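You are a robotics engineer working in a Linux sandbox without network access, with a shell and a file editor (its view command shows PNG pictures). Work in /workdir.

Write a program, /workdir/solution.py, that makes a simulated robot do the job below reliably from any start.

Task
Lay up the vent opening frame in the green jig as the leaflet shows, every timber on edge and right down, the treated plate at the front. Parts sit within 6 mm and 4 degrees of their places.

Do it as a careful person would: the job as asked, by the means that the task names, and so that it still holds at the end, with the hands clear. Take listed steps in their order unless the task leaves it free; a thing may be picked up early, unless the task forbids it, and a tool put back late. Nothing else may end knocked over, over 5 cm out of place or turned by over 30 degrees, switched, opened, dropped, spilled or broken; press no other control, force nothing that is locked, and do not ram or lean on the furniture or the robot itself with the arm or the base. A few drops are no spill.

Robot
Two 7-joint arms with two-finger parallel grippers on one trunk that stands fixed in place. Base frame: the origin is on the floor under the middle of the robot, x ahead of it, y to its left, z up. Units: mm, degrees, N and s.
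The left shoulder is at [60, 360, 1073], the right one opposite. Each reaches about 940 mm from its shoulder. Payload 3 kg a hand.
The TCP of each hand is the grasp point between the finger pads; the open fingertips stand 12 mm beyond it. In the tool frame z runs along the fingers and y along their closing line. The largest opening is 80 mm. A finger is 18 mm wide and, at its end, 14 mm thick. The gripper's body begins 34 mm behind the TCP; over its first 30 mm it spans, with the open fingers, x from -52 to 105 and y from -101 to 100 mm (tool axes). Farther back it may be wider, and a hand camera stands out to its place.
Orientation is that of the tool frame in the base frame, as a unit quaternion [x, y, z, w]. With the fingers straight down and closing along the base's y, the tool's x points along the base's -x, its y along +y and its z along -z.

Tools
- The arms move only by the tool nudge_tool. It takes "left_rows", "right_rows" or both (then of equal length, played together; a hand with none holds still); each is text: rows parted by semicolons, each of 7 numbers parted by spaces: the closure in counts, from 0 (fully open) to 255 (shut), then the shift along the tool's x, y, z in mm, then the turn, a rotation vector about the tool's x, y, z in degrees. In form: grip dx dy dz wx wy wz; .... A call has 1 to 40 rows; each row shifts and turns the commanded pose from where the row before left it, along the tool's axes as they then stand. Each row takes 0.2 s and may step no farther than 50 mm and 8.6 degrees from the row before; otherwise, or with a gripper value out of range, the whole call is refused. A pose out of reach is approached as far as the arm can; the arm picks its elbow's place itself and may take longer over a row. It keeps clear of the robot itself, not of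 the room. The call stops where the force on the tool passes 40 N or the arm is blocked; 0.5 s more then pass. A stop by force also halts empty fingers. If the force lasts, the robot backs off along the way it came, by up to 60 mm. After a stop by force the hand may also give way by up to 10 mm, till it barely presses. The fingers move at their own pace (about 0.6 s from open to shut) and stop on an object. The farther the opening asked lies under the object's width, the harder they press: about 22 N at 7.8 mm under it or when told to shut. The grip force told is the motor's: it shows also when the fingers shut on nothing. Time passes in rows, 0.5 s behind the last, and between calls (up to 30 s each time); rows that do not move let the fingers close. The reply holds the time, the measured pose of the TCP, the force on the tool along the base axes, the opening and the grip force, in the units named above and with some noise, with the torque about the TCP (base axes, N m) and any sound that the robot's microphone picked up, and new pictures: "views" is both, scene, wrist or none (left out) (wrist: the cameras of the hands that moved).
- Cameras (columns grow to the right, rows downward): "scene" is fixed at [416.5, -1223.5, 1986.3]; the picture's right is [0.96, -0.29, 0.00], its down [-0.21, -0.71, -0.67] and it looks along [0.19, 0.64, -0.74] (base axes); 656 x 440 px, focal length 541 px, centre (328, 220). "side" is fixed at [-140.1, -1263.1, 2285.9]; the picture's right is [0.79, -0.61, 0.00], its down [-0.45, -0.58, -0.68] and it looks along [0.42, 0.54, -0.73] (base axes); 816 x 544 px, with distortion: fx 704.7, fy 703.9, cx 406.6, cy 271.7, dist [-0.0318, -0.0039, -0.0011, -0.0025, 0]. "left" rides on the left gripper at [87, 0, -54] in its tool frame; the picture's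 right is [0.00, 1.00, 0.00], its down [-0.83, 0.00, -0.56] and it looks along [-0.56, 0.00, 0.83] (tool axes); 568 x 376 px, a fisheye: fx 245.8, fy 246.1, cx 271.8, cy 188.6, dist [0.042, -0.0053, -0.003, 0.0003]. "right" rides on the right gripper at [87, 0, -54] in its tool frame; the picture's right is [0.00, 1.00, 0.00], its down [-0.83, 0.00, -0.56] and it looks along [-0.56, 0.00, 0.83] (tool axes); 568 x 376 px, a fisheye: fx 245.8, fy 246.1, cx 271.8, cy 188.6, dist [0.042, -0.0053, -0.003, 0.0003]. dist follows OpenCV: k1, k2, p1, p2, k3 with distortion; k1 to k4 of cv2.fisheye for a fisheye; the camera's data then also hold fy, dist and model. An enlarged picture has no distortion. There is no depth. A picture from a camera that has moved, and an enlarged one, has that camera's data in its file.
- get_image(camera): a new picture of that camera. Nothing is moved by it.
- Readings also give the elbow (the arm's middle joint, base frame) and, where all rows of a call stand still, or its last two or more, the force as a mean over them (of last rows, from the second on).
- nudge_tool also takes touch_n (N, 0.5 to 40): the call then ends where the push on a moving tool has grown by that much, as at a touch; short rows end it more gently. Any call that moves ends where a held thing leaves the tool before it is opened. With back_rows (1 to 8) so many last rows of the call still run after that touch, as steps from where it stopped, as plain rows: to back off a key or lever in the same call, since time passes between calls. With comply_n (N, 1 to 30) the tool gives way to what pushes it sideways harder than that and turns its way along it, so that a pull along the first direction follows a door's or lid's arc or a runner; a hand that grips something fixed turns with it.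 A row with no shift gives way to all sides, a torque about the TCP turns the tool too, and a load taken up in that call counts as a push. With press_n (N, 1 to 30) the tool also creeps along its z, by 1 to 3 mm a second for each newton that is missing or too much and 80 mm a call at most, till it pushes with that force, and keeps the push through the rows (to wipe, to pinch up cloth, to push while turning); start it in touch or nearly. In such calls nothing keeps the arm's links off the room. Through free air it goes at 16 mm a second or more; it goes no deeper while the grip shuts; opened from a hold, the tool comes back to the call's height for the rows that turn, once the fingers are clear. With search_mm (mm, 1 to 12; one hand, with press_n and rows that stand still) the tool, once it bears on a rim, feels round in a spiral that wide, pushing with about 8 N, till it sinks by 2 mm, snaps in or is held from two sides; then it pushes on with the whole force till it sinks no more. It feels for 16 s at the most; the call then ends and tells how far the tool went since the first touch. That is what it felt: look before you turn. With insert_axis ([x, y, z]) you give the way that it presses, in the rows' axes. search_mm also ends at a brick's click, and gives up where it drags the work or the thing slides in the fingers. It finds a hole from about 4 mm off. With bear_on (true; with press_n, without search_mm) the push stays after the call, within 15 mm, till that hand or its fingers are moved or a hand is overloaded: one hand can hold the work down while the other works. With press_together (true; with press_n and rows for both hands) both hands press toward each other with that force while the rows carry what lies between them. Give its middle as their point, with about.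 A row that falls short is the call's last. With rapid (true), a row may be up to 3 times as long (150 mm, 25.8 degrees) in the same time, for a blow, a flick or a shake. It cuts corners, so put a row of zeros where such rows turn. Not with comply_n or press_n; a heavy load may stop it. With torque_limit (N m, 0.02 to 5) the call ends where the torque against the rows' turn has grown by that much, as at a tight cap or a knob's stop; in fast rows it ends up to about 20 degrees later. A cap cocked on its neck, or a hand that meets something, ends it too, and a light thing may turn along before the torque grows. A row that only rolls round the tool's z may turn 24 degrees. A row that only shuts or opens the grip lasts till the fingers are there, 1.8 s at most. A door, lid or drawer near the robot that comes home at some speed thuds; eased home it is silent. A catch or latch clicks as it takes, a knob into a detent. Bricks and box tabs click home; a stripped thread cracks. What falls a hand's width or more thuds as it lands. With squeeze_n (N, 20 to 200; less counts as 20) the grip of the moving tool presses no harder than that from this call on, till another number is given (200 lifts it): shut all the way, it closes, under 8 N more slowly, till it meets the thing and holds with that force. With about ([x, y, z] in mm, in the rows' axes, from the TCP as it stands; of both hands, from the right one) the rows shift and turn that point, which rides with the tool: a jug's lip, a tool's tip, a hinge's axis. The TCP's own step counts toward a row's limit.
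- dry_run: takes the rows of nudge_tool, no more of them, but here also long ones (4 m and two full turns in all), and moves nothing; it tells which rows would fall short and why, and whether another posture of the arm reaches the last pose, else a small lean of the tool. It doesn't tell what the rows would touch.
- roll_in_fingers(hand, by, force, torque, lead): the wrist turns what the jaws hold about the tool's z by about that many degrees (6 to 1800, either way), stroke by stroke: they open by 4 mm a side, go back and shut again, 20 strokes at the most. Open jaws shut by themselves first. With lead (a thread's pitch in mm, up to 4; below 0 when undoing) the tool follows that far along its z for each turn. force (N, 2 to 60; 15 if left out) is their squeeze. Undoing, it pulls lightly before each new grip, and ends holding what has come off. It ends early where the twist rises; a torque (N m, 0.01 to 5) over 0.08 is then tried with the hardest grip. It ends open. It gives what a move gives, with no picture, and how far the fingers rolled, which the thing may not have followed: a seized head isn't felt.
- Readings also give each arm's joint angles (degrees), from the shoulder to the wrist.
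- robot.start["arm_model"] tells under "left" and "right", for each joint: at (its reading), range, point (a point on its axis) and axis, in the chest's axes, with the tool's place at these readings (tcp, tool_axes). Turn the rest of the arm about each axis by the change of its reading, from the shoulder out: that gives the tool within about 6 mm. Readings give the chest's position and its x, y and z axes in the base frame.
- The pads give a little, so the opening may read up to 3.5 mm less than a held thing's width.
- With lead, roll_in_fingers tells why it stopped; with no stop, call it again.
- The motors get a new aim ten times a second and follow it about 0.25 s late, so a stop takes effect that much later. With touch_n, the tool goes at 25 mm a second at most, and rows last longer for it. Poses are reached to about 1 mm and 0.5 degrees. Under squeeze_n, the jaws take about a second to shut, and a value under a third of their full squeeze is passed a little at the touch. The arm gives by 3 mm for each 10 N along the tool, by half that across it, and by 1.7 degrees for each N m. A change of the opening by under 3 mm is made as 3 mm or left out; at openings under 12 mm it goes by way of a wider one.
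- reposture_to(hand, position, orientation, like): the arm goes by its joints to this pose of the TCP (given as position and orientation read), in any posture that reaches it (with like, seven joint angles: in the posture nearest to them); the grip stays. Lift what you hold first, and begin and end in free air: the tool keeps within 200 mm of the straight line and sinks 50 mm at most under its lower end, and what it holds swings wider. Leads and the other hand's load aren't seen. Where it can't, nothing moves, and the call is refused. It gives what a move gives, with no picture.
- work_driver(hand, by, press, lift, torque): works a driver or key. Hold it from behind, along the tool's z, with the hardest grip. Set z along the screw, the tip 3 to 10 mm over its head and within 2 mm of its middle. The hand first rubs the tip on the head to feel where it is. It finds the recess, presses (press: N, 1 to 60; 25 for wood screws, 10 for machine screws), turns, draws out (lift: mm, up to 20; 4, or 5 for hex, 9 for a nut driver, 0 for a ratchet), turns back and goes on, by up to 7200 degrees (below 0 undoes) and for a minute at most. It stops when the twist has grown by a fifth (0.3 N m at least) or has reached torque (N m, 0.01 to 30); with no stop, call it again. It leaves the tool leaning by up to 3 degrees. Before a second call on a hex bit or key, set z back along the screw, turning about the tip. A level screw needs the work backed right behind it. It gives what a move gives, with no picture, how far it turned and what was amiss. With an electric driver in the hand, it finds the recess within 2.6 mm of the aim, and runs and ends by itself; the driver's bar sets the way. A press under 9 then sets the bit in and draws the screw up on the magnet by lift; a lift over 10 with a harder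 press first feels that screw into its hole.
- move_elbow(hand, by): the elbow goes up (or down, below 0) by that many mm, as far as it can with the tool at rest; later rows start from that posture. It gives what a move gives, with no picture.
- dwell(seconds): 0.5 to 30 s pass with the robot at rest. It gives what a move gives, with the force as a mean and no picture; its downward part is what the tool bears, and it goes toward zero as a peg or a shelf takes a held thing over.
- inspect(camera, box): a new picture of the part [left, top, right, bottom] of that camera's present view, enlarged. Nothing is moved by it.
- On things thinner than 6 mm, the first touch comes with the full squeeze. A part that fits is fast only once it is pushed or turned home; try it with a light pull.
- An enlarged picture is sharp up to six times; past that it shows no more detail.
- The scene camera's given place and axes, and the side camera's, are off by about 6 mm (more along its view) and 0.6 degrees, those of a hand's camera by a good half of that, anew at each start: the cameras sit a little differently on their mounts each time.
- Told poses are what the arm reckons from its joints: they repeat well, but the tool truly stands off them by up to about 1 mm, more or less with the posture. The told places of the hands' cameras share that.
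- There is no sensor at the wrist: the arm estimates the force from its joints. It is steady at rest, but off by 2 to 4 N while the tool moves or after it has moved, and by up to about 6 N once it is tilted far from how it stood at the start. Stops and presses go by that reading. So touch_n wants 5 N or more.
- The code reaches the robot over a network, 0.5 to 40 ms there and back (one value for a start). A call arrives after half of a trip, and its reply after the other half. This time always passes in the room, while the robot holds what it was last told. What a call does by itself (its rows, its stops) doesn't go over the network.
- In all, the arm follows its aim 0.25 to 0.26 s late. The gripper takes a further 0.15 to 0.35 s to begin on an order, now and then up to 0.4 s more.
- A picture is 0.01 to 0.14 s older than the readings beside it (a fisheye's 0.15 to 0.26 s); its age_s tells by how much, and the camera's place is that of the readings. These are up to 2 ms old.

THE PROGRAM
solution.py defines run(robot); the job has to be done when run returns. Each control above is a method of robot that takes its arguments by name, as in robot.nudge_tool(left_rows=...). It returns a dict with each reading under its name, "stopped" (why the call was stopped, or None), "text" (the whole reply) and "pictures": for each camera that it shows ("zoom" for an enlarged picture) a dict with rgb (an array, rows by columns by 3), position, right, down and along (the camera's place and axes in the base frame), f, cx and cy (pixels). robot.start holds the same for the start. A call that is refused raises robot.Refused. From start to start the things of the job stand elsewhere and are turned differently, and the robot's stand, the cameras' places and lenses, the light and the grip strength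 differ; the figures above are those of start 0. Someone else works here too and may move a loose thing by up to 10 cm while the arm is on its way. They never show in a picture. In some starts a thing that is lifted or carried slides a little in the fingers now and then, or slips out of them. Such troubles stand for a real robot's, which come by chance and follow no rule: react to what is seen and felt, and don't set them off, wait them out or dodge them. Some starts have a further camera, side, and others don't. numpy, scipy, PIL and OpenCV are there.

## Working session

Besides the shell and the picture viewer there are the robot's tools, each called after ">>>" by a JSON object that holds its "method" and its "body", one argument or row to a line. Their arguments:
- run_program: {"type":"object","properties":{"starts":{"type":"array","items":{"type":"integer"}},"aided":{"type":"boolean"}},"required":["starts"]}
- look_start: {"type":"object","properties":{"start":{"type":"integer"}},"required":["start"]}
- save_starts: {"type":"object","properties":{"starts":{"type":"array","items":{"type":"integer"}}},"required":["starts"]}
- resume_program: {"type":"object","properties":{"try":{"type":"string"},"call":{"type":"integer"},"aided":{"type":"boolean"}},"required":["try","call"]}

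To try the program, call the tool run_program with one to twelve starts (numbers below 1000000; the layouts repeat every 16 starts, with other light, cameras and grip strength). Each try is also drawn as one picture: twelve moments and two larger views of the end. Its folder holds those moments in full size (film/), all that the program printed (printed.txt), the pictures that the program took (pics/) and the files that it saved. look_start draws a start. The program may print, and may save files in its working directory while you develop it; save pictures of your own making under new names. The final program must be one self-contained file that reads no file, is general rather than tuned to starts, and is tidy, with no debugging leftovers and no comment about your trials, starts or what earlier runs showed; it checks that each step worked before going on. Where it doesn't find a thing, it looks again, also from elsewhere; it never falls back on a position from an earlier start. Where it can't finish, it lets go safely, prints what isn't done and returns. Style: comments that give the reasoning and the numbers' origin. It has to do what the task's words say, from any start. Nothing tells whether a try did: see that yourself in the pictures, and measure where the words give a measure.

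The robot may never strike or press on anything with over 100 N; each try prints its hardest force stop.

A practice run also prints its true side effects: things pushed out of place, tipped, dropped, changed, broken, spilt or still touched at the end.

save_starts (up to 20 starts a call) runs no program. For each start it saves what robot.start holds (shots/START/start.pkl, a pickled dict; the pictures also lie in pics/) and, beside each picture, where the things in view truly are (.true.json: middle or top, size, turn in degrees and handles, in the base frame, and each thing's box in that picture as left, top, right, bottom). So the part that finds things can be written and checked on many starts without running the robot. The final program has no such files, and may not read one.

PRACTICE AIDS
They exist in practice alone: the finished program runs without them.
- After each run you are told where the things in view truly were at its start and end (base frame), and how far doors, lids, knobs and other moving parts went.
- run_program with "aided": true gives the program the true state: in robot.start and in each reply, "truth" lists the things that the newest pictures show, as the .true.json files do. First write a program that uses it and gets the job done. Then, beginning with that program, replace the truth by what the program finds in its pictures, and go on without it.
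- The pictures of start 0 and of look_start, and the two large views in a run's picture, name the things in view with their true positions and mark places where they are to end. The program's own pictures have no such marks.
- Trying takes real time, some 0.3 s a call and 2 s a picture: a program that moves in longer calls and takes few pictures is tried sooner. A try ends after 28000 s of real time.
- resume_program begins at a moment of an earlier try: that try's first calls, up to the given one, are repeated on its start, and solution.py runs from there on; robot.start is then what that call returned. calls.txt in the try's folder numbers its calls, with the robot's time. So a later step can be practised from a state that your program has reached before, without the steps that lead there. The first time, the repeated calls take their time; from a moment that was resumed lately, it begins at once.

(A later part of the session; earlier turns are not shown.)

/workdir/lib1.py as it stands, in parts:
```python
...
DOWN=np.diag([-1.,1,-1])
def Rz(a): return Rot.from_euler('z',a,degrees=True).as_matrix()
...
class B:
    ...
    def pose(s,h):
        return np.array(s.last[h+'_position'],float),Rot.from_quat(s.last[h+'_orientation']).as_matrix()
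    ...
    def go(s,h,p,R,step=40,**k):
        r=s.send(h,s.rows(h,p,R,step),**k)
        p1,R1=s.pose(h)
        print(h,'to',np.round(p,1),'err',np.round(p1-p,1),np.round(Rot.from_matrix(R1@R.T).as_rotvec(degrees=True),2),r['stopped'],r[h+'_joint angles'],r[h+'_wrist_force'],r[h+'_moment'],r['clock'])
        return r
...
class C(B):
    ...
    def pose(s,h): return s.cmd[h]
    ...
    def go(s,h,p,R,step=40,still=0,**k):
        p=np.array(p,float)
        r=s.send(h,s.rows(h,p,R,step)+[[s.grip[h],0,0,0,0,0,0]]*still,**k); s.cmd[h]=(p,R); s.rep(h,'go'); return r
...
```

>>> {"method": "run_program", "body": {
  "starts": [0,1,2,3,4,5,6,8],
  "aided": true
}}

```text
start 0: the program ran to its end; ended at 281 s after 135 calls; force stops 0; side effects: none; picture: runs/008_start0/film.png
truly, at the start (base frame, mm): treated sole plate middle [708.0, 263.0, 844.0], turned -3.0 degrees; top plate middle [742.0, -558.0, 844.0], turned -3.0 degrees; king stud middle [598.0, 178.0, 844.0], turned 6.0 degrees; king stud middle [819.0, -467.0, 844.0], turned 2.0 degrees; header piece middle [763.0, 344.0, 844.0], turned 3.0 degrees; header piece middle [740.0, -649.0, 844.0], turned 1.0 degrees; jack stud middle [610.0, 456.0, 844.0], turned -19.0 degrees; jack stud middle [834.0, 454.0, 844.0], turned 11.0 degrees; cripple block middle [798.0, 178.0, 844.0], turned 1.0 degrees; cripple block middle [599.0, -474.0, 844.0], turned -1.0 degrees; cripple block middle [508.0, -478.0, 844.0], turned 17.0 degrees; rough sill middle [778.0, -730.0, 844.0], turned -4.0 degrees
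truly, at the end (base frame, mm): treated sole plate middle [709.0, 262.0, 844.0], turned -3.0 degrees; top plate middle [742.0, -558.0, 844.0], turned -3.0 degrees; king stud middle [598.0, 178.0, 844.0], turned 6.0 degrees; king stud middle [819.0, -467.0, 844.0], turned 2.0 degrees; header piece middle [764.0, 344.0, 844.0], turned 3.0 degrees; header piece middle [741.0, -649.0, 844.0], turned 1.0 degrees; jack stud middle [610.0, 457.0, 844.0], turned -19.0 degrees; jack stud middle [834.0, 454.0, 844.0], turned 10.0 degrees; cripple block middle [797.0, 178.0, 844.0], turned -1.0 degrees; cripple block middle [598.0, -472.0, 844.0], turned -2.0 degrees; cripple block middle [508.0, -478.0, 844.0], turned 17.0 degrees; rough sill middle [778.0, -730.0, 844.0], turned -4.0 degrees
2], 1), ([0, 1, 42], 1), ([0, 0, 41], 1), ([0, 0, 41], 1)]
#SLIDE jack stud [([0, 0, 41], 0), ([0, 0, 41], 0), ([-1, 1, 41], 0), ([-1, 0, 41], 0), ([-1, 0, 42], 0)]
#SLIDE cripple block [([0, 1, 42], 1), ([0, 0, 41], 1), ([0, 1, 42], 1), ([-1, 1, 41], 1), ([-1, 1, 41], 1)]
#SLIDE cripple block [([0, 1, 41], 1), ([0, 1, 42], 1), ([0, 0, 41], 1), ([0, 0, 41], 1), ([0, 1, 41], 1)]
#SLIDE cripple block [([0, 1, 42], 0), ([0, 0, 41], 0), ([0, 1, 42], 0), ([0, 0, 41], 0), ([0, 0, 42], 0)]
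#grip 22.0

start 1: the program ran to its end; ended at 248 s after 123 calls; force stops 0; side effects: none; picture: runs/008_start1/film.png
truly, at the start (base frame, mm): treated sole plate middle [705.0, 259.0, 844.0], turned 4.0 degrees; top plate middle [785.0, -572.0, 844.0], turned 1.0 degrees; king stud middle [632.0, 174.0, 844.0], turned 0.0 degrees; king stud middle [817.0, -485.0, 844.0], turned 1.0 degrees; header piece middle [694.0, 356.0, 844.0], turned 0.0 degrees; header piece middle [665.0, -646.0, 844.0], turned 1.0 degrees; jack stud middle [574.0, 449.0, 844.0], turned 3.0 degrees; jack stud middle [816.0, 428.0, 844.0], turned 3.0 degrees; cripple block middle [828.0, 172.0, 844.0], turned 4.0 degrees; cripple block middle [613.0, -476.0, 844.0], turned -4.0 degrees; cripple block middle [482.0, -486.0, 844.0], turned -4.0 degrees; rough sill middle [775.0, -754.0, 844.0], turned 11.0 degrees
truly, at the end (base frame, mm): treated sole plate middle [705.0, 259.0, 844.0], turned 4.0 degrees; top plate middle [786.0, -572.0, 844.0], turned 1.0 degrees; king stud middle [632.0, 174.0, 844.0], turned 0.0 degrees; king stud middle [817.0, -485.0, 844.0], turned 1.0 degrees; header piece middle [695.0, 356.0, 844.0], turned 0.0 degrees; header piece middle [664.0, -647.0, 844.0], turned 1.0 degrees; jack stud middle [573.0, 450.0, 844.0], turned 3.0 degrees; jack stud middle [816.0, 428.0, 844.0], turned 4.0 degrees; cripple block middle [828.0, 172.0, 844.0], turned 4.0 degrees; cripple block middle [613.0, -474.0, 844.0], turned -3.0 degrees; cripple block middle [484.0, -485.0, 844.0], turned -3.0 degrees; rough sill middle [775.0, -754.0, 844.0], turned 11.0 degrees
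 41], 0), ([0, 0, 41], 0), ([0, 0, 40], 0), ([0, 0, 41], 0)]
#SLIDE jack stud [([0, 0, 40], 0), ([0, 0, 40], 0), ([0, 0, 40], 0), ([0, 0, 40], 0), ([0, 0, 41], 0)]
#SLIDE jack stud [([0, 0, 41], 0), ([0, 0, 41], 0), ([0, 0, 41], 0), ([0, 1, 41], 0), ([0, 0, 42], 0)]
#SLIDE cripple block [([0, 0, 41], 1), ([-1, 0, 40], 1), ([-1, 0, 41], 1), ([-1, 0, 40], 1), ([0, 0, 40], 1)]
#SLIDE cripple block [([-1, 0, 41], 0), ([-1, 0, 40], 0), ([0, 1, 40], 1), ([-1, 1, 40], 1), ([-1, 1, 40], 1)]
#grip 41.4

start 2: the program ran to its end; ended at 239 s after 118 calls; force stops 0; side effects: none; picture: runs/008_start2/film.png
truly, at the start (base frame, mm): treated sole plate middle [714.0, 256.0, 844.0], turned 2.0 degrees; top plate middle [780.0, -575.0, 844.0], turned 1.0 degrees; king stud middle [611.0, 177.0, 844.0], turned 3.0 degrees; king stud middle [813.0, -479.0, 844.0], turned 9.0 degrees; header piece middle [782.0, 331.0, 844.0], turned 1.0 degrees; header piece middle [710.0, -652.0, 844.0], turned 1.0 degrees; jack stud middle [599.0, 449.0, 844.0], turned 23.0 degrees; jack stud middle [860.0, 439.0, 844.0], turned -14.0 degrees; cripple block middle [916.0, 190.0, 844.0], turned -1.0 degrees; cripple block middle [592.0, -484.0, 844.0], turned -2.0 degrees; cripple block middle [485.0, -455.0, 844.0], turned -8.0 degrees; rough sill middle [735.0, -746.0, 844.0], turned 6.0 degrees
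truly, at the end (base frame, mm): treated sole plate middle [714.0, 256.0, 844.0], turned 2.0 degrees; top plate middle [781.0, -577.0, 844.0], turned 0.0 degrees; king stud middle [611.0, 177.0, 844.0], turned 3.0 degrees; king stud middle [813.0, -479.0, 844.0], turned 9.0 degrees; header piece middle [783.0, 331.0, 844.0], turned 1.0 degrees; header piece middle [710.0, -652.0, 844.0], turned 1.0 degrees; jack stud middle [600.0, 449.0, 844.0], turned 23.0 degrees; jack stud middle [860.0, 439.0, 844.0], turned -14.0 degrees; cripple block middle [916.0, 190.0, 844.0], turned -1.0 degrees; cripple block middle [591.0, -483.0, 844.0], turned -2.0 degrees; cripple block middle [487.0, -455.0, 844.0], turned -8.0 degrees; rough sill middle [736.0, -746.0, 844.0], turned 6.0 degrees
, 0), ([0, 0, 41], 0), ([1, 0, 46], 0), ([0, -1, 47], 0)]
#SLIDE jack stud [([0, 0, 40], 0), ([1, 0, 40], 0), ([1, -1, 40], 0), ([0, -1, 41], 1), ([0, 0, 40], 1)]
#SLIDE cripple block [([1, 0, 40], 0), ([1, -1, 41], 0), ([1, -1, 41], 0), ([1, 0, 40], 0), ([1, 0, 40], 0)]
#SLIDE cripple block [([0, 0, 41], 0), ([0, -1, 47], 0), ([0, 0, 47], 0), ([0, -1, 47], 0), ([0, -1, 47], 0)]
#SLIDE rough sill [([1, 0, 43], 0), ([0, -1, 43], 0), ([1, 0, 49], 0), ([1, -1, 49], 0), ([1, 0, 49], 0)]
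#grip 39.0

start 3: the program ran to its end; ended at 228 s after 111 calls; force stops 0; side effects: none; picture: runs/008_start3/film.png
truly, at the start (base frame, mm): treated sole plate middle [742.0, 255.0, 844.0], turned 2.0 degrees; top plate middle [807.0, -550.0, 844.0], turned 2.0 degrees; king stud middle [617.0, 169.0, 844.0], turned 3.0 degrees; king stud middle [845.0, -464.0, 844.0], turned 3.0 degrees; header piece middle [711.0, 345.0, 844.0], turned 2.0 degrees; header piece middle [769.0, -628.0, 844.0], turned 0.0 degrees; jack stud middle [565.0, 454.0, 844.0], turned 6.0 degrees; jack stud middle [846.0, 451.0, 844.0], turned 15.0 degrees; cripple block middle [866.0, 185.0, 844.0], turned 1.0 degrees; cripple block middle [600.0, -484.0, 844.0], turned 5.0 degrees; cripple block middle [511.0, -533.0, 844.0], turned 3.0 degrees; rough sill middle [636.0, -754.0, 844.0], turned 11.0 degrees
truly, at the end (base frame, mm): treated sole plate middle [743.0, 254.0, 844.0], turned 2.0 degrees; top plate middle [807.0, -551.0, 844.0], turned 2.0 degrees; king stud middle [618.0, 169.0, 844.0], turned 3.0 degrees; king stud middle [845.0, -464.0, 844.0], turned 3.0 degrees; header piece middle [712.0, 343.0, 844.0], turned 2.0 degrees; header piece middle [769.0, -629.0, 844.0], turned 0.0 degrees; jack stud middle [565.0, 454.0, 844.0], turned 6.0 degrees; jack stud middle [846.0, 451.0, 844.0], turned 15.0 degrees; cripple block middle [866.0, 185.0, 844.0], turned 1.0 degrees; cripple block middle [601.0, -483.0, 844.0], turned 4.0 degrees; cripple block middle [510.0, -533.0, 844.0], turned 2.0 degrees; rough sill middle [637.0, -754.0, 844.0], turned 11.0 degrees
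 ([-1, 0, 41], 1), ([-1, 0, 40], 0), ([-1, 0, 41], 0)]
#SLIDE header piece [([-1, -1, 41], 0), ([-1, 0, 40], 0), ([-1, 0, 41], 1), ([0, 0, 40], 0), ([0, -1, 41], 0)]
#SLIDE jack stud [([0, 0, 41], 1), ([1, 0, 41], 1), ([1, 0, 42], 1), ([0, 0, 42], 1), ([1, 0, 41], 1)]
#SLIDE cripple block [([-1, 0, 40], 0), ([-1, 0, 40], 0), ([0, 0, 40], 0), ([0, -1, 40], 0), ([0, 0, 41], 0)]
#SLIDE rough sill [([-2, 0, 42], 0), ([-2, 0, 42], 0), ([-2, 0, 42], 0), ([-2, 0, 42], 0), ([-2, 0, 42], 0)]
#grip 25.1

start 4: the program ran to its end; ended at 271 s after 134 calls; force stops 0; side effects: none; picture: runs/008_start4/film.png
truly, at the start (base frame, mm): treated sole plate middle [814.0, 254.0, 844.0], turned -2.0 degrees; top plate middle [725.0, -544.0, 844.0], turned 1.0 degrees; king stud middle [608.0, 193.0, 844.0], turned 0.0 degrees; king stud middle [820.0, -484.0, 844.0], turned 0.0 degrees; header piece middle [650.0, 337.0, 844.0], turned 0.0 degrees; header piece middle [703.0, -641.0, 844.0], turned -1.0 degrees; jack stud middle [605.0, 450.0, 844.0], turned 16.0 degrees; jack stud middle [860.0, 408.0, 844.0], turned 2.0 degrees; cripple block middle [829.0, 182.0, 844.0], turned 0.0 degrees; cripple block middle [605.0, -476.0, 844.0], turned 2.0 degrees; cripple block middle [513.0, -477.0, 844.0], turned 12.0 degrees; rough sill middle [696.0, -756.0, 844.0], turned 3.0 degrees
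truly, at the end (base frame, mm): treated sole plate middle [815.0, 253.0, 844.0], turned -2.0 degrees; top plate middle [726.0, -543.0, 844.0], turned 1.0 degrees; king stud middle [608.0, 192.0, 844.0], turned 0.0 degrees; king stud middle [819.0, -484.0, 844.0], turned 0.0 degrees; header piece middle [562.0, 60.0, 875.0], turned -28.0 degrees; header piece middle [703.0, -640.0, 844.0], turned -1.0 degrees; jack stud middle [606.0, 450.0, 844.0], turned 16.0 degrees; jack stud middle [860.0, 408.0, 844.0], turned 2.0 degrees; cripple block middle [829.0, 182.0, 844.0], turned 0.0 degrees; cripple block middle [598.0, -480.0, 819.0], turned 2.0 degrees; cripple block middle [512.0, -477.0, 844.0], turned 12.0 degrees; rough sill middle [696.0, -756.0, 844.0], turned 3.0 degrees
41], 0), ([0, 0, 40], 0), ([0, 0, 40], 0), ([1, 0, 40], 1), ([1, 0, 40], 1)]
#STOP cripple block 2 [ 610.3 -398.5 1007.2] stopped in row 3 (right hand): the held thing left the tool; the commanded pose is now the 27.8 215.9 from [ 605. -476.  844.] to ([598.0, -480.0, 819.0], 2.0, 90, [800.0, 838.0])
#SLIDE cripple block [([0, 0, 40], 1), ([0, -1, 40], 1), ([14, -80, 184], 89)]
#SLIDE cripple block [([1, 0, 38], 0), ([1, 1, 38], 0), ([1, 0, 41], 0), ([1, 0, 41], 0), ([0, 0, 41], 0)]
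#grip 22.1

start 5: the program ran to its end; ended at 234 s after 114 calls; force stops 1, the hardest at 40 N; side effects: none; picture: runs/008_start5/film.png
truly, at the start (base frame, mm): treated sole plate middle [768.0, 262.0, 844.0], turned -1.0 degrees; top plate middle [734.0, -561.0, 844.0], turned -3.0 degrees; king stud middle [634.0, 177.0, 844.0], turned 6.0 degrees; king stud middle [829.0, -491.0, 844.0], turned -1.0 degrees; header piece middle [687.0, 349.0, 844.0], turned -1.0 degrees; header piece middle [717.0, -626.0, 844.0], turned 0.0 degrees; jack stud middle [600.0, 447.0, 844.0], turned -4.0 degrees; jack stud middle [932.0, 429.0, 844.0], turned -4.0 degrees; cripple block middle [843.0, 194.0, 844.0], turned -2.0 degrees; cripple block middle [624.0, -466.0, 844.0], turned -8.0 degrees; cripple block middle [517.0, -496.0, 844.0], turned 1.0 degrees; rough sill middle [649.0, -697.0, 844.0], turned -3.0 degrees
truly, at the end (base frame, mm): treated sole plate middle [768.0, 262.0, 844.0], turned -1.0 degrees; top plate middle [735.0, -561.0, 844.0], turned -3.0 degrees; king stud middle [634.0, 177.0, 844.0], turned 6.0 degrees; king stud middle [830.0, -491.0, 844.0], turned -1.0 degrees; header piece middle [687.0, 349.0, 844.0], turned -1.0 degrees; header piece middle [718.0, -626.0, 844.0], turned 0.0 degrees; jack stud middle [600.0, 447.0, 844.0], turned -4.0 degrees; jack stud middle [932.0, 429.0, 844.0], turned -4.0 degrees; cripple block middle [843.0, 194.0, 844.0], turned -2.0 degrees; cripple block middle [626.0, -467.0, 844.0], turned -10.0 degrees; cripple block middle [517.0, -496.0, 844.0], turned 1.0 degrees; rough sill middle [649.0, -696.0, 844.0], turned -3.0 degrees
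0, 41], 0), ([1, 0, 41], 0), ([1, 0, 41], 0)]
#SLIDE cripple block [([0, -1, 41], 0), ([0, 0, 41], 0), ([0, 0, 41], 0), ([0, 0, 41], 1), ([0, -1, 41], 1)]
#LATE cripple block [ 517. -496.  844.] [517.0, -496.0, 844.0] stopped in row 8 (right hand): the force on the tool passed its limit at 40 N (the readings are from after the stop); the commanded pose is now the measured one
#SLIDE rough sill [([0, -1, 36], 1), ([0, -1, 36], 1), ([0, -1, 36], 2), ([1, -1, 36], 1), ([1, -1, 36], 1)]
#grip 43.9

start 6: the program ran to its end; ended at 273 s after 135 calls; force stops 0; side effects: none; picture: runs/008_start6/film.png
truly, at the start (base frame, mm): treated sole plate middle [790.0, 253.0, 844.0], turned 2.0 degrees; top plate middle [769.0, -552.0, 844.0], turned 3.0 degrees; king stud middle [602.0, 187.0, 844.0], turned -1.0 degrees; king stud middle [821.0, -481.0, 844.0], turned 1.0 degrees; header piece middle [736.0, 337.0, 844.0], turned 0.0 degrees; header piece middle [678.0, -638.0, 844.0], turned -3.0 degrees; jack stud middle [566.0, 408.0, 844.0], turned -4.0 degrees; jack stud middle [790.0, 400.0, 844.0], turned 2.0 degrees; cripple block middle [917.0, 164.0, 844.0], turned 4.0 degrees; cripple block middle [596.0, -460.0, 844.0], turned -1.0 degrees; cripple block middle [505.0, -477.0, 844.0], turned 1.0 degrees; rough sill middle [749.0, -742.0, 844.0], turned -2.0 degrees
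truly, at the end (base frame, mm): treated sole plate middle [790.0, 253.0, 844.0], turned 2.0 degrees; top plate middle [769.0, -552.0, 844.0], turned 3.0 degrees; king stud middle [603.0, 187.0, 844.0], turned -1.0 degrees; king stud middle [821.0, -481.0, 844.0], turned 1.0 degrees; header piece middle [737.0, 338.0, 844.0], turned 0.0 degrees; header piece middle [678.0, -638.0, 844.0], turned -3.0 degrees; jack stud middle [565.0, 409.0, 844.0], turned -4.0 degrees; jack stud middle [789.0, 400.0, 844.0], turned 3.0 degrees; cripple block middle [917.0, 164.0, 844.0], turned 4.0 degrees; cripple block middle [597.0, -460.0, 844.0], turned -1.0 degrees; cripple block middle [503.0, -477.0, 844.0], turned 1.0 degrees; rough sill middle [750.0, -742.0, 844.0], turned -2.0 degrees
, 1, 43], 0), ([0, 1, 42], 1), ([1, 0, 43], 1), ([1, 0, 42], 1)]
#SLIDE jack stud [([0, 1, 42], 1), ([0, 1, 43], 1), ([0, 1, 43], 1), ([0, 1, 43], 1), ([0, 1, 43], 1)]
#SLIDE cripple block [([0, 1, 42], 0), ([0, 0, 41], 0), ([0, 0, 41], 1), ([0, 0, 42], 0), ([0, 0, 41], 0)]
#SLIDE cripple block [([0, 0, 41], 0), ([0, 0, 41], 0), ([0, 0, 42], 0), ([0, 1, 41], 0), ([0, 1, 42], 0)]
#SLIDE rough sill [([0, 0, 41], 0), ([-1, 0, 41], 0), ([0, 0, 41], 0), ([0, 0, 41], 0), ([-1, 0, 42], 0)]
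#grip 30.3

start 8: the program ran to its end; ended at 242 s after 119 calls; force stops 0; side effects: none; picture: runs/008_start8/film.png
truly, at the start (base frame, mm): treated sole plate middle [756.0, 260.0, 844.0], turned 0.0 degrees; top plate middle [796.0, -566.0, 844.0], turned 0.0 degrees; king stud middle [621.0, 191.0, 844.0], turned 1.0 degrees; king stud middle [819.0, -484.0, 844.0], turned 4.0 degrees; header piece middle [677.0, 351.0, 844.0], turned 2.0 degrees; header piece middle [751.0, -647.0, 844.0], turned -3.0 degrees; jack stud middle [615.0, 456.0, 844.0], turned 4.0 degrees; jack stud middle [923.0, 438.0, 844.0], turned 15.0 degrees; cripple block middle [840.0, 180.0, 844.0], turned -1.0 degrees; cripple block middle [619.0, -483.0, 844.0], turned 4.0 degrees; cripple block middle [486.0, -521.0, 844.0], turned -23.0 degrees; rough sill middle [683.0, -758.0, 844.0], turned -1.0 degrees
truly, at the end (base frame, mm): treated sole plate middle [757.0, 260.0, 844.0], turned 0.0 degrees; top plate middle [796.0, -566.0, 844.0], turned 0.0 degrees; king stud middle [623.0, 155.0, 841.0], turned 0.0 degrees; king stud middle [819.0, -484.0, 844.0], turned 4.0 degrees; header piece middle [637.0, -119.0, 901.0], turned -23.0 degrees; header piece middle [751.0, -647.0, 844.0], turned -3.0 degrees; jack stud middle [614.0, 457.0, 844.0], turned 4.0 degrees; jack stud middle [923.0, 438.0, 844.0], turned 15.0 degrees; cripple block middle [840.0, 180.0, 844.0], turned -1.0 degrees; cripple block middle [619.0, -483.0, 844.0], turned 4.0 degrees; cripple block middle [486.0, -522.0, 844.0], turned -23.0 degrees; rough sill middle [683.0, -759.0, 844.0], turned -1.0 degrees
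[33, 14, 93], 6)]
#SLIDE jack stud [([1, 0, 39], 0), ([0, 0, 39], 0), ([2, 0, 40], 1), ([2, 0, 39], 1), ([2, 0, 39], 1)]
#SLIDE cripple block [([0, 0, 39], 0), ([-1, 0, 39], 0), ([0, 0, 40], 0), ([-1, 0, 43], 0), ([0, 0, 42], 0)]
#STOP rough sill 0 [ 683.5 -757.6  906. ] stopped in row 3 (right hand): the held thing left the tool; the commanded pose is now the 0.0 233.8 from [ 683. -758.  844.] to ([683.0, -759.0, 844.0], -1.0, 0, [800.0, 889.0])
#SLIDE rough sill [([1, -1, 62], 0)]
#grip 21.0
```

```bash
cd /workdir; for d in runs/008_*; do echo $d; grep '^#' $d/printed.txt | cut -c1-300; done
```

```text
runs/008_start0
#SLIDE king stud [([0, 1, 40], 0), ([0, 0, 41], 0), ([0, 0, 41], 0), ([0, 0, 41], 0), ([0, 0, 40], 0)]
#SLIDE header piece [([-1, 0, 41], 0), ([-1, 1, 41], 0), ([-1, 0, 41], 0), ([-1, 0, 41], 1), ([-1, 1, 41], 1)]
#SLIDE header piece [([0, 0, 40], 0), ([-1, 0, 41], 0), ([-1, 0, 40], 0), ([-1, 0, 40], 0), ([-1, 0, 40], 0)]
#SLIDE jack stud [([0, 1, 41], 1), ([0, 0, 42], 1), ([0, 1, 42], 1), ([0, 0, 41], 1), ([0, 0, 41], 1)]
#SLIDE jack stud [([0, 0, 41], 0), ([0, 0, 41], 0), ([-1, 1, 41], 0), ([-1, 0, 41], 0), ([-1, 0, 42], 0)]
#SLIDE cripple block [([0, 1, 42], 1), ([0, 0, 41], 1), ([0, 1, 42], 1), ([-1, 1, 41], 1), ([-1, 1, 41], 1)]
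#SLIDE cripple block [([0, 1, 41], 1), ([0, 1, 42], 1), ([0, 0, 41], 1), ([0, 0, 41], 1), ([0, 1, 41], 1)]
#SLIDE cripple block [([0, 1, 42], 0), ([0, 0, 41], 0), ([0, 1, 42], 0), ([0, 0, 41], 0), ([0, 0, 42], 0)]
#grip 22.0
runs/008_start1
#SLIDE top plate [([-1, 0, 39], 0), ([-1, 0, 39], 0), ([-1, 0, 39], 0), ([-2, 0, 40], 0), ([-1, 0, 40], 0)]
#SLIDE header piece [([0, -1, 41], 0), ([-1, 0, 41], 0), ([0, 0, 41], 0), ([0, 0, 40], 0), ([0, 0, 41], 0)]
#SLIDE jack stud [([0, 0, 40], 0), ([0, 0, 40], 0), ([0, 0, 40], 0), ([0, 0, 40], 0), ([0, 0, 41], 0)]
#SLIDE jack stud [([0, 0, 41], 0), ([0, 0, 41], 0), ([0, 0, 41], 0), ([0, 1, 41], 0), ([0, 0, 42], 0)]
#SLIDE cripple block [([0, 0, 41], 1), ([-1, 0, 40], 1), ([-1, 0, 41], 1), ([-1, 0, 40], 1), ([0, 0, 40], 1)]
#SLIDE cripple block [([-1, 0, 41], 0), ([-1, 0, 40], 0), ([0, 1, 40], 1), ([-1, 1, 40], 1), ([-1, 1, 40], 1)]
#grip 41.4
runs/008_start2
#SLIDE treated sole plate [([0, -1, 39], 0), ([0, 0, 39], 0), ([0, 0, 43], 0), ([0, -1, 50], 0), ([0, -1, 51], 0)]
#STOP top plate 1 [ 779.9 -575.6  976.8] stopped in row 5 (right hand): the held thing left the tool; the commanded pose is now the 0.0 40.6 from [ 780. -575.  844.] to ([781.0, -577.0, 844.0], 0.0, 0, [800.0, 889.0])
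#SLIDE top plate [([-1, 0, 39], 0), ([-1, -1, 133], 0)]
#STOP king stud 0 [612.1 177.1 905.3] stopped in row 3 (left hand): the held thing left the tool; the commanded pose is now the  0.0 56.7 from [611. 177. 844.] to ([611.0, 177.0, 844.0], 3.0, 0, [800.0, 889.0])
#SLIDE king stud [([1, 0, 61], 0)]
#SLIDE header piece [([0, 0, 40], 0), ([0, 0, 40], 0), ([0, 0, 41], 0), ([1, 0, 46], 0), ([0, -1, 47], 0)]
#SLIDE jack stud [([0, 0, 40], 0), ([1, 0, 40], 0), ([1, -1, 40], 0), ([0, -1, 41], 1), ([0, 0, 40], 1)]
#SLIDE cripple block [([1, 0, 40], 0), ([1, -1, 41], 0), ([1, -1, 41], 0), ([1, 0, 40], 0), ([1, 0, 40], 0)]
#SLIDE cripple block [([0, 0, 41], 0), ([0, -1, 47], 0), ([0, 0, 47], 0), ([0, -1, 47], 0), ([0, -1, 47], 0)]
#SLIDE rough sill [([1, 0, 43], 0), ([0, -1, 43], 0), ([1, 0, 49], 0), ([1, -1, 49], 0), ([1, 0, 49], 0)]
#grip 39.0
runs/008_start3
#SLIDE treated sole plate [([-1, 0, 39], 0), ([0, 0, 39], 0), ([-2, -1, 39], 0), ([0, 0, 39], 0), ([-1, 0, 39], 0)]
#SLIDE king stud [([-1, 0, 40], 1), ([-1, 0, 40], 1), ([-1, 0, 41], 1), ([-1, 0, 40], 0), ([-1, 0, 41], 0)]
#SLIDE header piece [([-1, -1, 41], 0), ([-1, 0, 40], 0), ([-1, 0, 41], 1), ([0, 0, 40], 0), ([0, -1, 41], 0)]
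#SLIDE jack stud [([0, 0, 41], 1), ([1, 0, 41], 1), ([1, 0, 42], 1), ([0, 0, 42], 1), ([1, 0, 41], 1)]
#SLIDE cripple block [([-1, 0, 40], 0), ([-1, 0, 40], 0), ([0, 0, 40], 0), ([0, -1, 40], 0), ([0, 0, 41], 0)]
#SLIDE rough sill [([-2, 0, 42], 0), ([-2, 0, 42], 0), ([-2, 0, 42], 0), ([-2, 0, 42], 0), ([-2, 0, 42], 0)]
#grip 25.1
runs/008_start4
#SLIDE top plate [([0, 0, 39], 0), ([0, 0, 39], 0), ([0, 0, 41], 0), ([1, 0, 41], 0), ([1, 0, 41], 0)]
#SLIDE king stud [([0, 0, 41], 0), ([0, 0, 40], 0), ([1, -1, 41], 0), ([0, -1, 40], 0), ([0, 0, 40], 0)]
#SLIDE king stud [([2, 1, 47], 0), ([2, 1, 47], 0), ([2, 0, 47], 0), ([1, 1, 47], 0), ([2, 1, 47], 0)]
#STOP header piece 3 [ 639.   196.2 1008.5] stopped in row 9 (left hand): the held thing left the tool; the commanded pose is now the  0.0 120.3 from [650. 337. 844.] to ([578.0, 76.0, 895.0], -35.0, 96, [856.0, 934.0])
#SLIDE header piece [([-1, 0, 42], 0), ([-1, -1, 42], 0), ([-1, 0, 47], 0), ([-18, -117, 110], 96)]
#SLIDE header piece [([0, 0, 41], 0), ([0, 0, 40], 0), ([0, 0, 40], 0), ([1, 0, 40], 1), ([1, 0, 40], 1)]
#STOP cripple block 2 [ 610.3 -398.5 1007.2] stopped in row 3 (right hand): the held thing left the tool; the commanded pose is now the 27.8 215.9 from [ 605. -476.  844.] to ([598.0, -480.0, 819.0], 2.0, 90, [800.0, 838.0])
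#SLIDE cripple block [([0, 0, 40], 1), ([0, -1, 40], 1), ([14, -80, 184], 89)]
#SLIDE cripple block [([1, 0, 38], 0), ([1, 1, 38], 0), ([1, 0, 41], 0), ([1, 0, 41], 0), ([0, 0, 41], 0)]
#grip 22.1
runs/008_start5
#SLIDE header piece [([1, 0, 41], 1), ([1, 0, 40], 1), ([1, 0, 40], 1), ([0, 0, 41], 1), ([1, 0, 40], 1)]
#SLIDE jack stud [([1, 0, 41], 0), ([1, 0, 40], 0), ([1, 0, 41], 0), ([1, 0, 41], 0), ([1, 0, 41], 0)]
#SLIDE cripple block [([0, -1, 41], 0), ([0, 0, 41], 0), ([0, 0, 41], 0), ([0, 0, 41], 1), ([0, -1, 41], 1)]
#LATE cripple block [ 517. -496.  844.] [517.0, -496.0, 844.0] stopped in row 8 (right hand): the force on the tool passed its limit at 40 N (the readings are from after the stop); the commanded pose is now the measured one
#SLIDE rough sill [([0, -1, 36], 1), ([0, -1, 36], 1), ([0, -1, 36], 2), ([1, -1, 36], 1), ([1, -1, 36], 1)]
#grip 43.9
runs/008_start6
#SLIDE king stud [([1, 1, 41], 1), ([0, 1, 40], 1), ([0, 1, 40], 1), ([0, 0, 40], 1), ([0, 1, 40], 1)]
#SLIDE header piece [([0, 0, 41], 0), ([0, 0, 41], 0), ([0, 0, 41], 0), ([0, 0, 41], 1), ([0, 0, 42], 0)]
#SLIDE header piece [([0, 0, 41], 0), ([0, 0, 41], 0), ([0, 1, 41], 0), ([1, 1, 41], 0), ([0, 0, 40], 0)]
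#SLIDE jack stud [([0, 1, 43], 0), ([0, 1, 43], 0), ([0, 1, 42], 1), ([1, 0, 43], 1), ([1, 0, 42], 1)]
#SLIDE jack stud [([0, 1, 42], 1), ([0, 1, 43], 1), ([0, 1, 43], 1), ([0, 1, 43], 1), ([0, 1, 43], 1)]
#SLIDE cripple block [([0, 1, 42], 0), ([0, 0, 41], 0), ([0, 0, 41], 1), ([0, 0, 42], 0), ([0, 0, 41], 0)]
#SLIDE cripple block [([0, 0, 41], 0), ([0, 0, 41], 0), ([0, 0, 42], 0), ([0, 1, 41], 0), ([0, 1, 42], 0)]
#SLIDE rough sill [([0, 0, 41], 0), ([-1, 0, 41], 0), ([0, 0, 41], 0), ([0, 0, 41], 0), ([-1, 0, 42], 0)]
#grip 30.3
runs/008_start8
#SLIDE king stud [([1, 0, 41], 0), ([0, 0, 40], 0), ([0, -1, 41], 0), ([0, 0, 40], 0), ([0, 0, 48], 0)]
#STOP header piece 2 [ 629.1   23.1 1013.7] stopped in row 12 (left hand): the held thing left the tool; the commanded pose is now the 0.0 120.2 from [677. 351. 844.] to ([636.0, 59.0, 921.0], -67.0, 6, [856.0, 987.0])
#SLIDE header piece [([2, -1, 48], 1), ([1, -1, 47], 1), ([33, 14, 93], 6)]
#SLIDE jack stud [([1, 0, 39], 0), ([0, 0, 39], 0), ([2, 0, 40], 1), ([2, 0, 39], 1), ([2, 0, 39], 1)]
#SLIDE cripple block [([0, 0, 39], 0), ([-1, 0, 39], 0), ([0, 0, 40], 0), ([-1, 0, 43], 0), ([0, 0, 42], 0)]
#STOP rough sill 0 [ 683.5 -757.6  906. ] stopped in row 3 (right hand): the held thing left the tool; the commanded pose is now the 0.0 233.8 from [ 683. -758.  844.] to ([683.0, -759.0, 844.0], -1.0, 0, [800.0, 889.0])
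#SLIDE rough sill [([1, -1, 62], 0)]
#grip 21.0
```

```bash
cd /workdir
cp lib1.py solution.py; cat >> solution.py <<'E'
def run(robot):
    b=C(robot); b.rep=lambda *a,**k:None
    b.go('right',[450,-600,1120],DOWN); h='left'
    b.go(h,[600,300,1120],DOWN,views='wrist')
    def cur(n):
        c=[u for u in b.last.get('truth',[]) if u['name']==n and u['centre'][1]>0]
        return c[0] if c else None
    for i in range(36):
        depth=(6,28)[i%2]; n=('header piece','king stud','treated sole plate')[(i//2)%3]
        t=cur(n)
        if t is None or t['tilt']>3 or t['centre'][2]!=844: continue
        c=np.array(t['centre']); b.grip[h]=107; R=Rz(t['yaw'])@DOWN; z=889-depth
        b.go(h,[c[0],c[1],930],R)
        r=b.go(h,[c[0],c[1],z],R,8)
        if r['stopped']: b.cmd[h]=B.pose(b,h); b.go(h,[c[0],c[1],930],R); continue
        b.grip[h]=255; b.go(h,[c[0],c[1],z],R,still=5)
        log=[]; ax=R[:,0]
        for k,(p,st) in enumerate([(c*[1,1,0]+[0,0,z+60],15),(c*[1,1,0]+[0,0,z+110],15),(c*[1,1,0]+[0,0,z+110]+ax*40,6),(c*[1,1,0]+[0,0,z+110],6),(c*[1,1,0]+[0,0,z+60],10),(c*[1,1,0]+[0,0,z+14],10)]):
            r=b.go(h,p,R,st); p1,R1=B.pose(b,h); u=cur(n)
            log.append(int(round((R1.T@(np.array(u['centre'])-p1))[2]-44.5+depth)))
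            if r['stopped']: b.cmd[h]=(p1,R1); b.last=robot.dwell(seconds=1); log.append('OUT tilt %s'%cur(n)['tilt']); break
        if r['stopped'] or max(log)>2: print('#',i,depth,n[:6],log)
        if not r['stopped']: b.go(h,[c[0],c[1],z+log[-1]],R,4)
        b.grip[h]=107; p,Rk=b.cmd[h]; b.go(h,p,Rk,still=4); b.go(h,[p[0],p[1],max(930,p[2])],Rk)
    for k in range(30): print(' '*70+'.')
E
```

```text
(no output)
```

>>> {"method": "run_program", "body": {
  "starts": [2,4,8],
  "aided": true
}}

```text
start 2: the program ran to its end; ended at 646 s after 406 calls; force stops 0; side effects: none; picture: runs/009_start2/film.png
truly, at the start (base frame, mm): treated sole plate middle [714.0, 256.0, 844.0], turned 2.0 degrees; top plate middle [780.0, -575.0, 844.0], turned 1.0 degrees; king stud middle [611.0, 177.0, 844.0], turned 3.0 degrees; king stud middle [813.0, -479.0, 844.0], turned 9.0 degrees; header piece middle [782.0, 331.0, 844.0], turned 1.0 degrees; header piece middle [710.0, -652.0, 844.0], turned 1.0 degrees; jack stud middle [599.0, 449.0, 844.0], turned 23.0 degrees; jack stud middle [860.0, 439.0, 844.0], turned -14.0 degrees; cripple block middle [916.0, 190.0, 844.0], turned -1.0 degrees; cripple block middle [592.0, -484.0, 844.0], turned -2.0 degrees; cripple block middle [485.0, -455.0, 844.0], turned -8.0 degrees; rough sill middle [735.0, -746.0, 844.0], turned 6.0 degrees
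truly, at the end (base frame, mm): treated sole plate middle [716.0, 252.0, 844.0], turned 2.0 degrees; top plate middle [780.0, -575.0, 844.0], turned 1.0 degrees; king stud middle [613.0, 173.0, 844.0], turned 2.0 degrees; king stud middle [813.0, -479.0, 844.0], turned 9.0 degrees; header piece middle [786.0, 326.0, 844.0], turned 1.0 degrees; header piece middle [710.0, -652.0, 844.0], turned 1.0 degrees; jack stud middle [599.0, 449.0, 844.0], turned 23.0 degrees; jack stud middle [860.0, 439.0, 844.0], turned -14.0 degrees; cripple block middle [916.0, 190.0, 844.0], turned -1.0 degrees; cripple block middle [592.0, -484.0, 844.0], turned -2.0 degrees; cripple block middle [485.0, -455.0, 844.0], turned -8.0 degrees; rough sill middle [735.0, -746.0, 844.0], turned 6.0 degrees
# 1 28 header [59, 'OUT tilt 0']
# 9 28 king s [32, 33, 32, 33, 32, 31]
# 14 6 king s [58, 'OUT tilt 0']
# 15 28 king s [0, 93, 'OUT tilt 0']
# 17 28 treate [60, 'OUT tilt 0']
# 18 6 header [1, 110, 'OUT tilt 0']
# 25 28 header [59, 'OUT tilt 0']
                                                                      .
                                                                      .
                                                                      .
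                                                                      .
                                                                      .
                                                                      .
                                                                      .
                                                                      .
                                                                      .
                                                                      .
                                                                      .
                                                                      .
                                                                      .
                                                                      .
                                                                      .
                                                                      .
                                                                      .
                                                                      .
                                                                      .
                                                                      .
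                                                                      .
                                                                      .
                                                                      .
                                                                      .
                                                                      .
                                                                      .
                                                                      .
                                                                      .
                                                                      .
                                                                      .

start 4: the program ran to its end; ended at 676 s after 417 calls; force stops 0; side effects: none; picture: runs/009_start4/film.png
truly, at the start (base frame, mm): treated sole plate middle [814.0, 254.0, 844.0], turned -2.0 degrees; top plate middle [725.0, -544.0, 844.0], turned 1.0 degrees; king stud middle [608.0, 193.0, 844.0], turned 0.0 degrees; king stud middle [820.0, -484.0, 844.0], turned 0.0 degrees; header piece middle [650.0, 337.0, 844.0], turned 0.0 degrees; header piece middle [703.0, -641.0, 844.0], turned -1.0 degrees; jack stud middle [605.0, 450.0, 844.0], turned 16.0 degrees; jack stud middle [860.0, 408.0, 844.0], turned 2.0 degrees; cripple block middle [829.0, 182.0, 844.0], turned 0.0 degrees; cripple block middle [605.0, -476.0, 844.0], turned 2.0 degrees; cripple block middle [513.0, -477.0, 844.0], turned 12.0 degrees; rough sill middle [696.0, -756.0, 844.0], turned 3.0 degrees
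truly, at the end (base frame, mm): treated sole plate middle [817.0, 253.0, 844.0], turned -1.0 degrees; top plate middle [725.0, -544.0, 844.0], turned 1.0 degrees; king stud middle [601.0, 194.0, 844.0], turned -1.0 degrees; king stud middle [820.0, -484.0, 844.0], turned 0.0 degrees; header piece middle [654.0, 338.0, 844.0], turned 0.0 degrees; header piece middle [703.0, -641.0, 844.0], turned -1.0 degrees; jack stud middle [605.0, 450.0, 844.0], turned 16.0 degrees; jack stud middle [860.0, 408.0, 844.0], turned 2.0 degrees; cripple block middle [829.0, 182.0, 844.0], turned 0.0 degrees; cripple block middle [605.0, -476.0, 844.0], turned 2.0 degrees; cripple block middle [513.0, -477.0, 844.0], turned 12.0 degrees; rough sill middle [696.0, -756.0, 844.0], turned 3.0 degrees; leaflet middle [1095.0, -28.0, 933.0], turned -73.0 degrees
# 2 6 king s [0, 1, 111, 'OUT tilt 0']
# 8 6 king s [59, 'OUT tilt 0']
# 14 6 king s [58, 'OUT tilt 0']
# 18 6 header [-2, -2, -2, -2, -2, 3]
# 22 6 treate [-1, 5, 5, 5, 5, 5]
# 25 28 header [-2, -3, -3, -3, -3, 12]
# 35 28 treate [-2, 100, 'OUT tilt 0']
                                                                      .
                                                                      .
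                                                                      .
                                                                      .
                                                                      .
                                                                      .
                                                                      .
                                                                      .
                                                                      .
                                                                      .
                                                                      .
                                                                      .
                                                                      .
                                                                      .
                                                                      .
                                                                      .
                                                                      .
                                                                      .
                                                                      .
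                                                                      .
                                                                      .
                                                                      .
                                                                      .
                                                                      .
                                                                      .
                                                                      .
                                                                      .
                                                                      .
                                                                      .
                                                                      .

start 8: the program ran to its end; ended at 672 s after 422 calls; force stops 0; side effects: none; picture: runs/009_start8/film.png
truly, at the start (base frame, mm): treated sole plate middle [756.0, 260.0, 844.0], turned 0.0 degrees; top plate middle [796.0, -566.0, 844.0], turned 0.0 degrees; king stud middle [621.0, 191.0, 844.0], turned 1.0 degrees; king stud middle [819.0, -484.0, 844.0], turned 4.0 degrees; header piece middle [677.0, 351.0, 844.0], turned 2.0 degrees; header piece middle [751.0, -647.0, 844.0], turned -3.0 degrees; jack stud middle [615.0, 456.0, 844.0], turned 4.0 degrees; jack stud middle [923.0, 438.0, 844.0], turned 15.0 degrees; cripple block middle [840.0, 180.0, 844.0], turned -1.0 degrees; cripple block middle [619.0, -483.0, 844.0], turned 4.0 degrees; cripple block middle [486.0, -521.0, 844.0], turned -23.0 degrees; rough sill middle [683.0, -758.0, 844.0], turned -1.0 degrees
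truly, at the end (base frame, mm): treated sole plate middle [759.0, 263.0, 844.0], turned 0.0 degrees; top plate middle [796.0, -566.0, 844.0], turned 0.0 degrees; king stud middle [624.0, 192.0, 844.0], turned 1.0 degrees; king stud middle [819.0, -484.0, 844.0], turned 4.0 degrees; header piece middle [678.0, 353.0, 844.0], turned 1.0 degrees; header piece middle [751.0, -647.0, 844.0], turned -3.0 degrees; jack stud middle [615.0, 456.0, 844.0], turned 4.0 degrees; jack stud middle [923.0, 438.0, 844.0], turned 15.0 degrees; cripple block middle [840.0, 180.0, 844.0], turned -1.0 degrees; cripple block middle [619.0, -483.0, 844.0], turned 4.0 degrees; cripple block middle [486.0, -521.0, 844.0], turned -23.0 degrees; rough sill middle [683.0, -758.0, 844.0], turned -1.0 degrees
# 1 28 header [0, 0, 0, -1, 68, 'OUT tilt 0']
# 8 6 king s [1, 1, 1, 0, 1, 8]
# 17 28 treate [61, 'OUT tilt 0']
# 29 28 treate [0, 0, 0, 1, 67, 'OUT tilt 0']
# 34 6 treate [60, 'OUT tilt 0']
                                                                      .
                                                                      .
                                                                      .
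                                                                      .
                                                                      .
                                                                      .
                                                                      .
                                                                      .
                                                                      .
                                                                      .
                                                                      .
                                                                      .
                                                                      .
                                                                      .
                                                                      .
                                                                      .
                                                                      .
                                                                      .
                                                                      .
                                                                      .
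                                                                      .
                                                                      .
                                                                      .
                                                                      .
                                                                      .
                                                                      .
                                                                      .
                                                                      .
                                                                      .
                                                                      .
```

```bash
cd /workdir; for d in runs/009_*; do echo $d; grep '^#' $d/printed.txt | cut -c1-300; done
```

```text
runs/009_start2
# 1 28 header [59, 'OUT tilt 0']
# 9 28 king s [32, 33, 32, 33, 32, 31]
# 14 6 king s [58, 'OUT tilt 0']
# 15 28 king s [0, 93, 'OUT tilt 0']
# 17 28 treate [60, 'OUT tilt 0']
# 18 6 header [1, 110, 'OUT tilt 0']
# 25 28 header [59, 'OUT tilt 0']
runs/009_start4
# 2 6 king s [0, 1, 111, 'OUT tilt 0']
# 8 6 king s [59, 'OUT tilt 0']
# 14 6 king s [58, 'OUT tilt 0']
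# 18 6 header [-2, -2, -2, -2, -2, 3]
# 22 6 treate [-1, 5, 5, 5, 5, 5]
# 25 28 header [-2, -3, -3, -3, -3, 12]
# 35 28 treate [-2, 100, 'OUT tilt 0']
runs/009_start8
# 1 28 header [0, 0, 0, -1, 68, 'OUT tilt 0']
# 8 6 king s [1, 1, 1, 0, 1, 8]
# 17 28 treate [61, 'OUT tilt 0']
# 29 28 treate [0, 0, 0, 1, 67, 'OUT tilt 0']
# 34 6 treate [60, 'OUT tilt 0']
```

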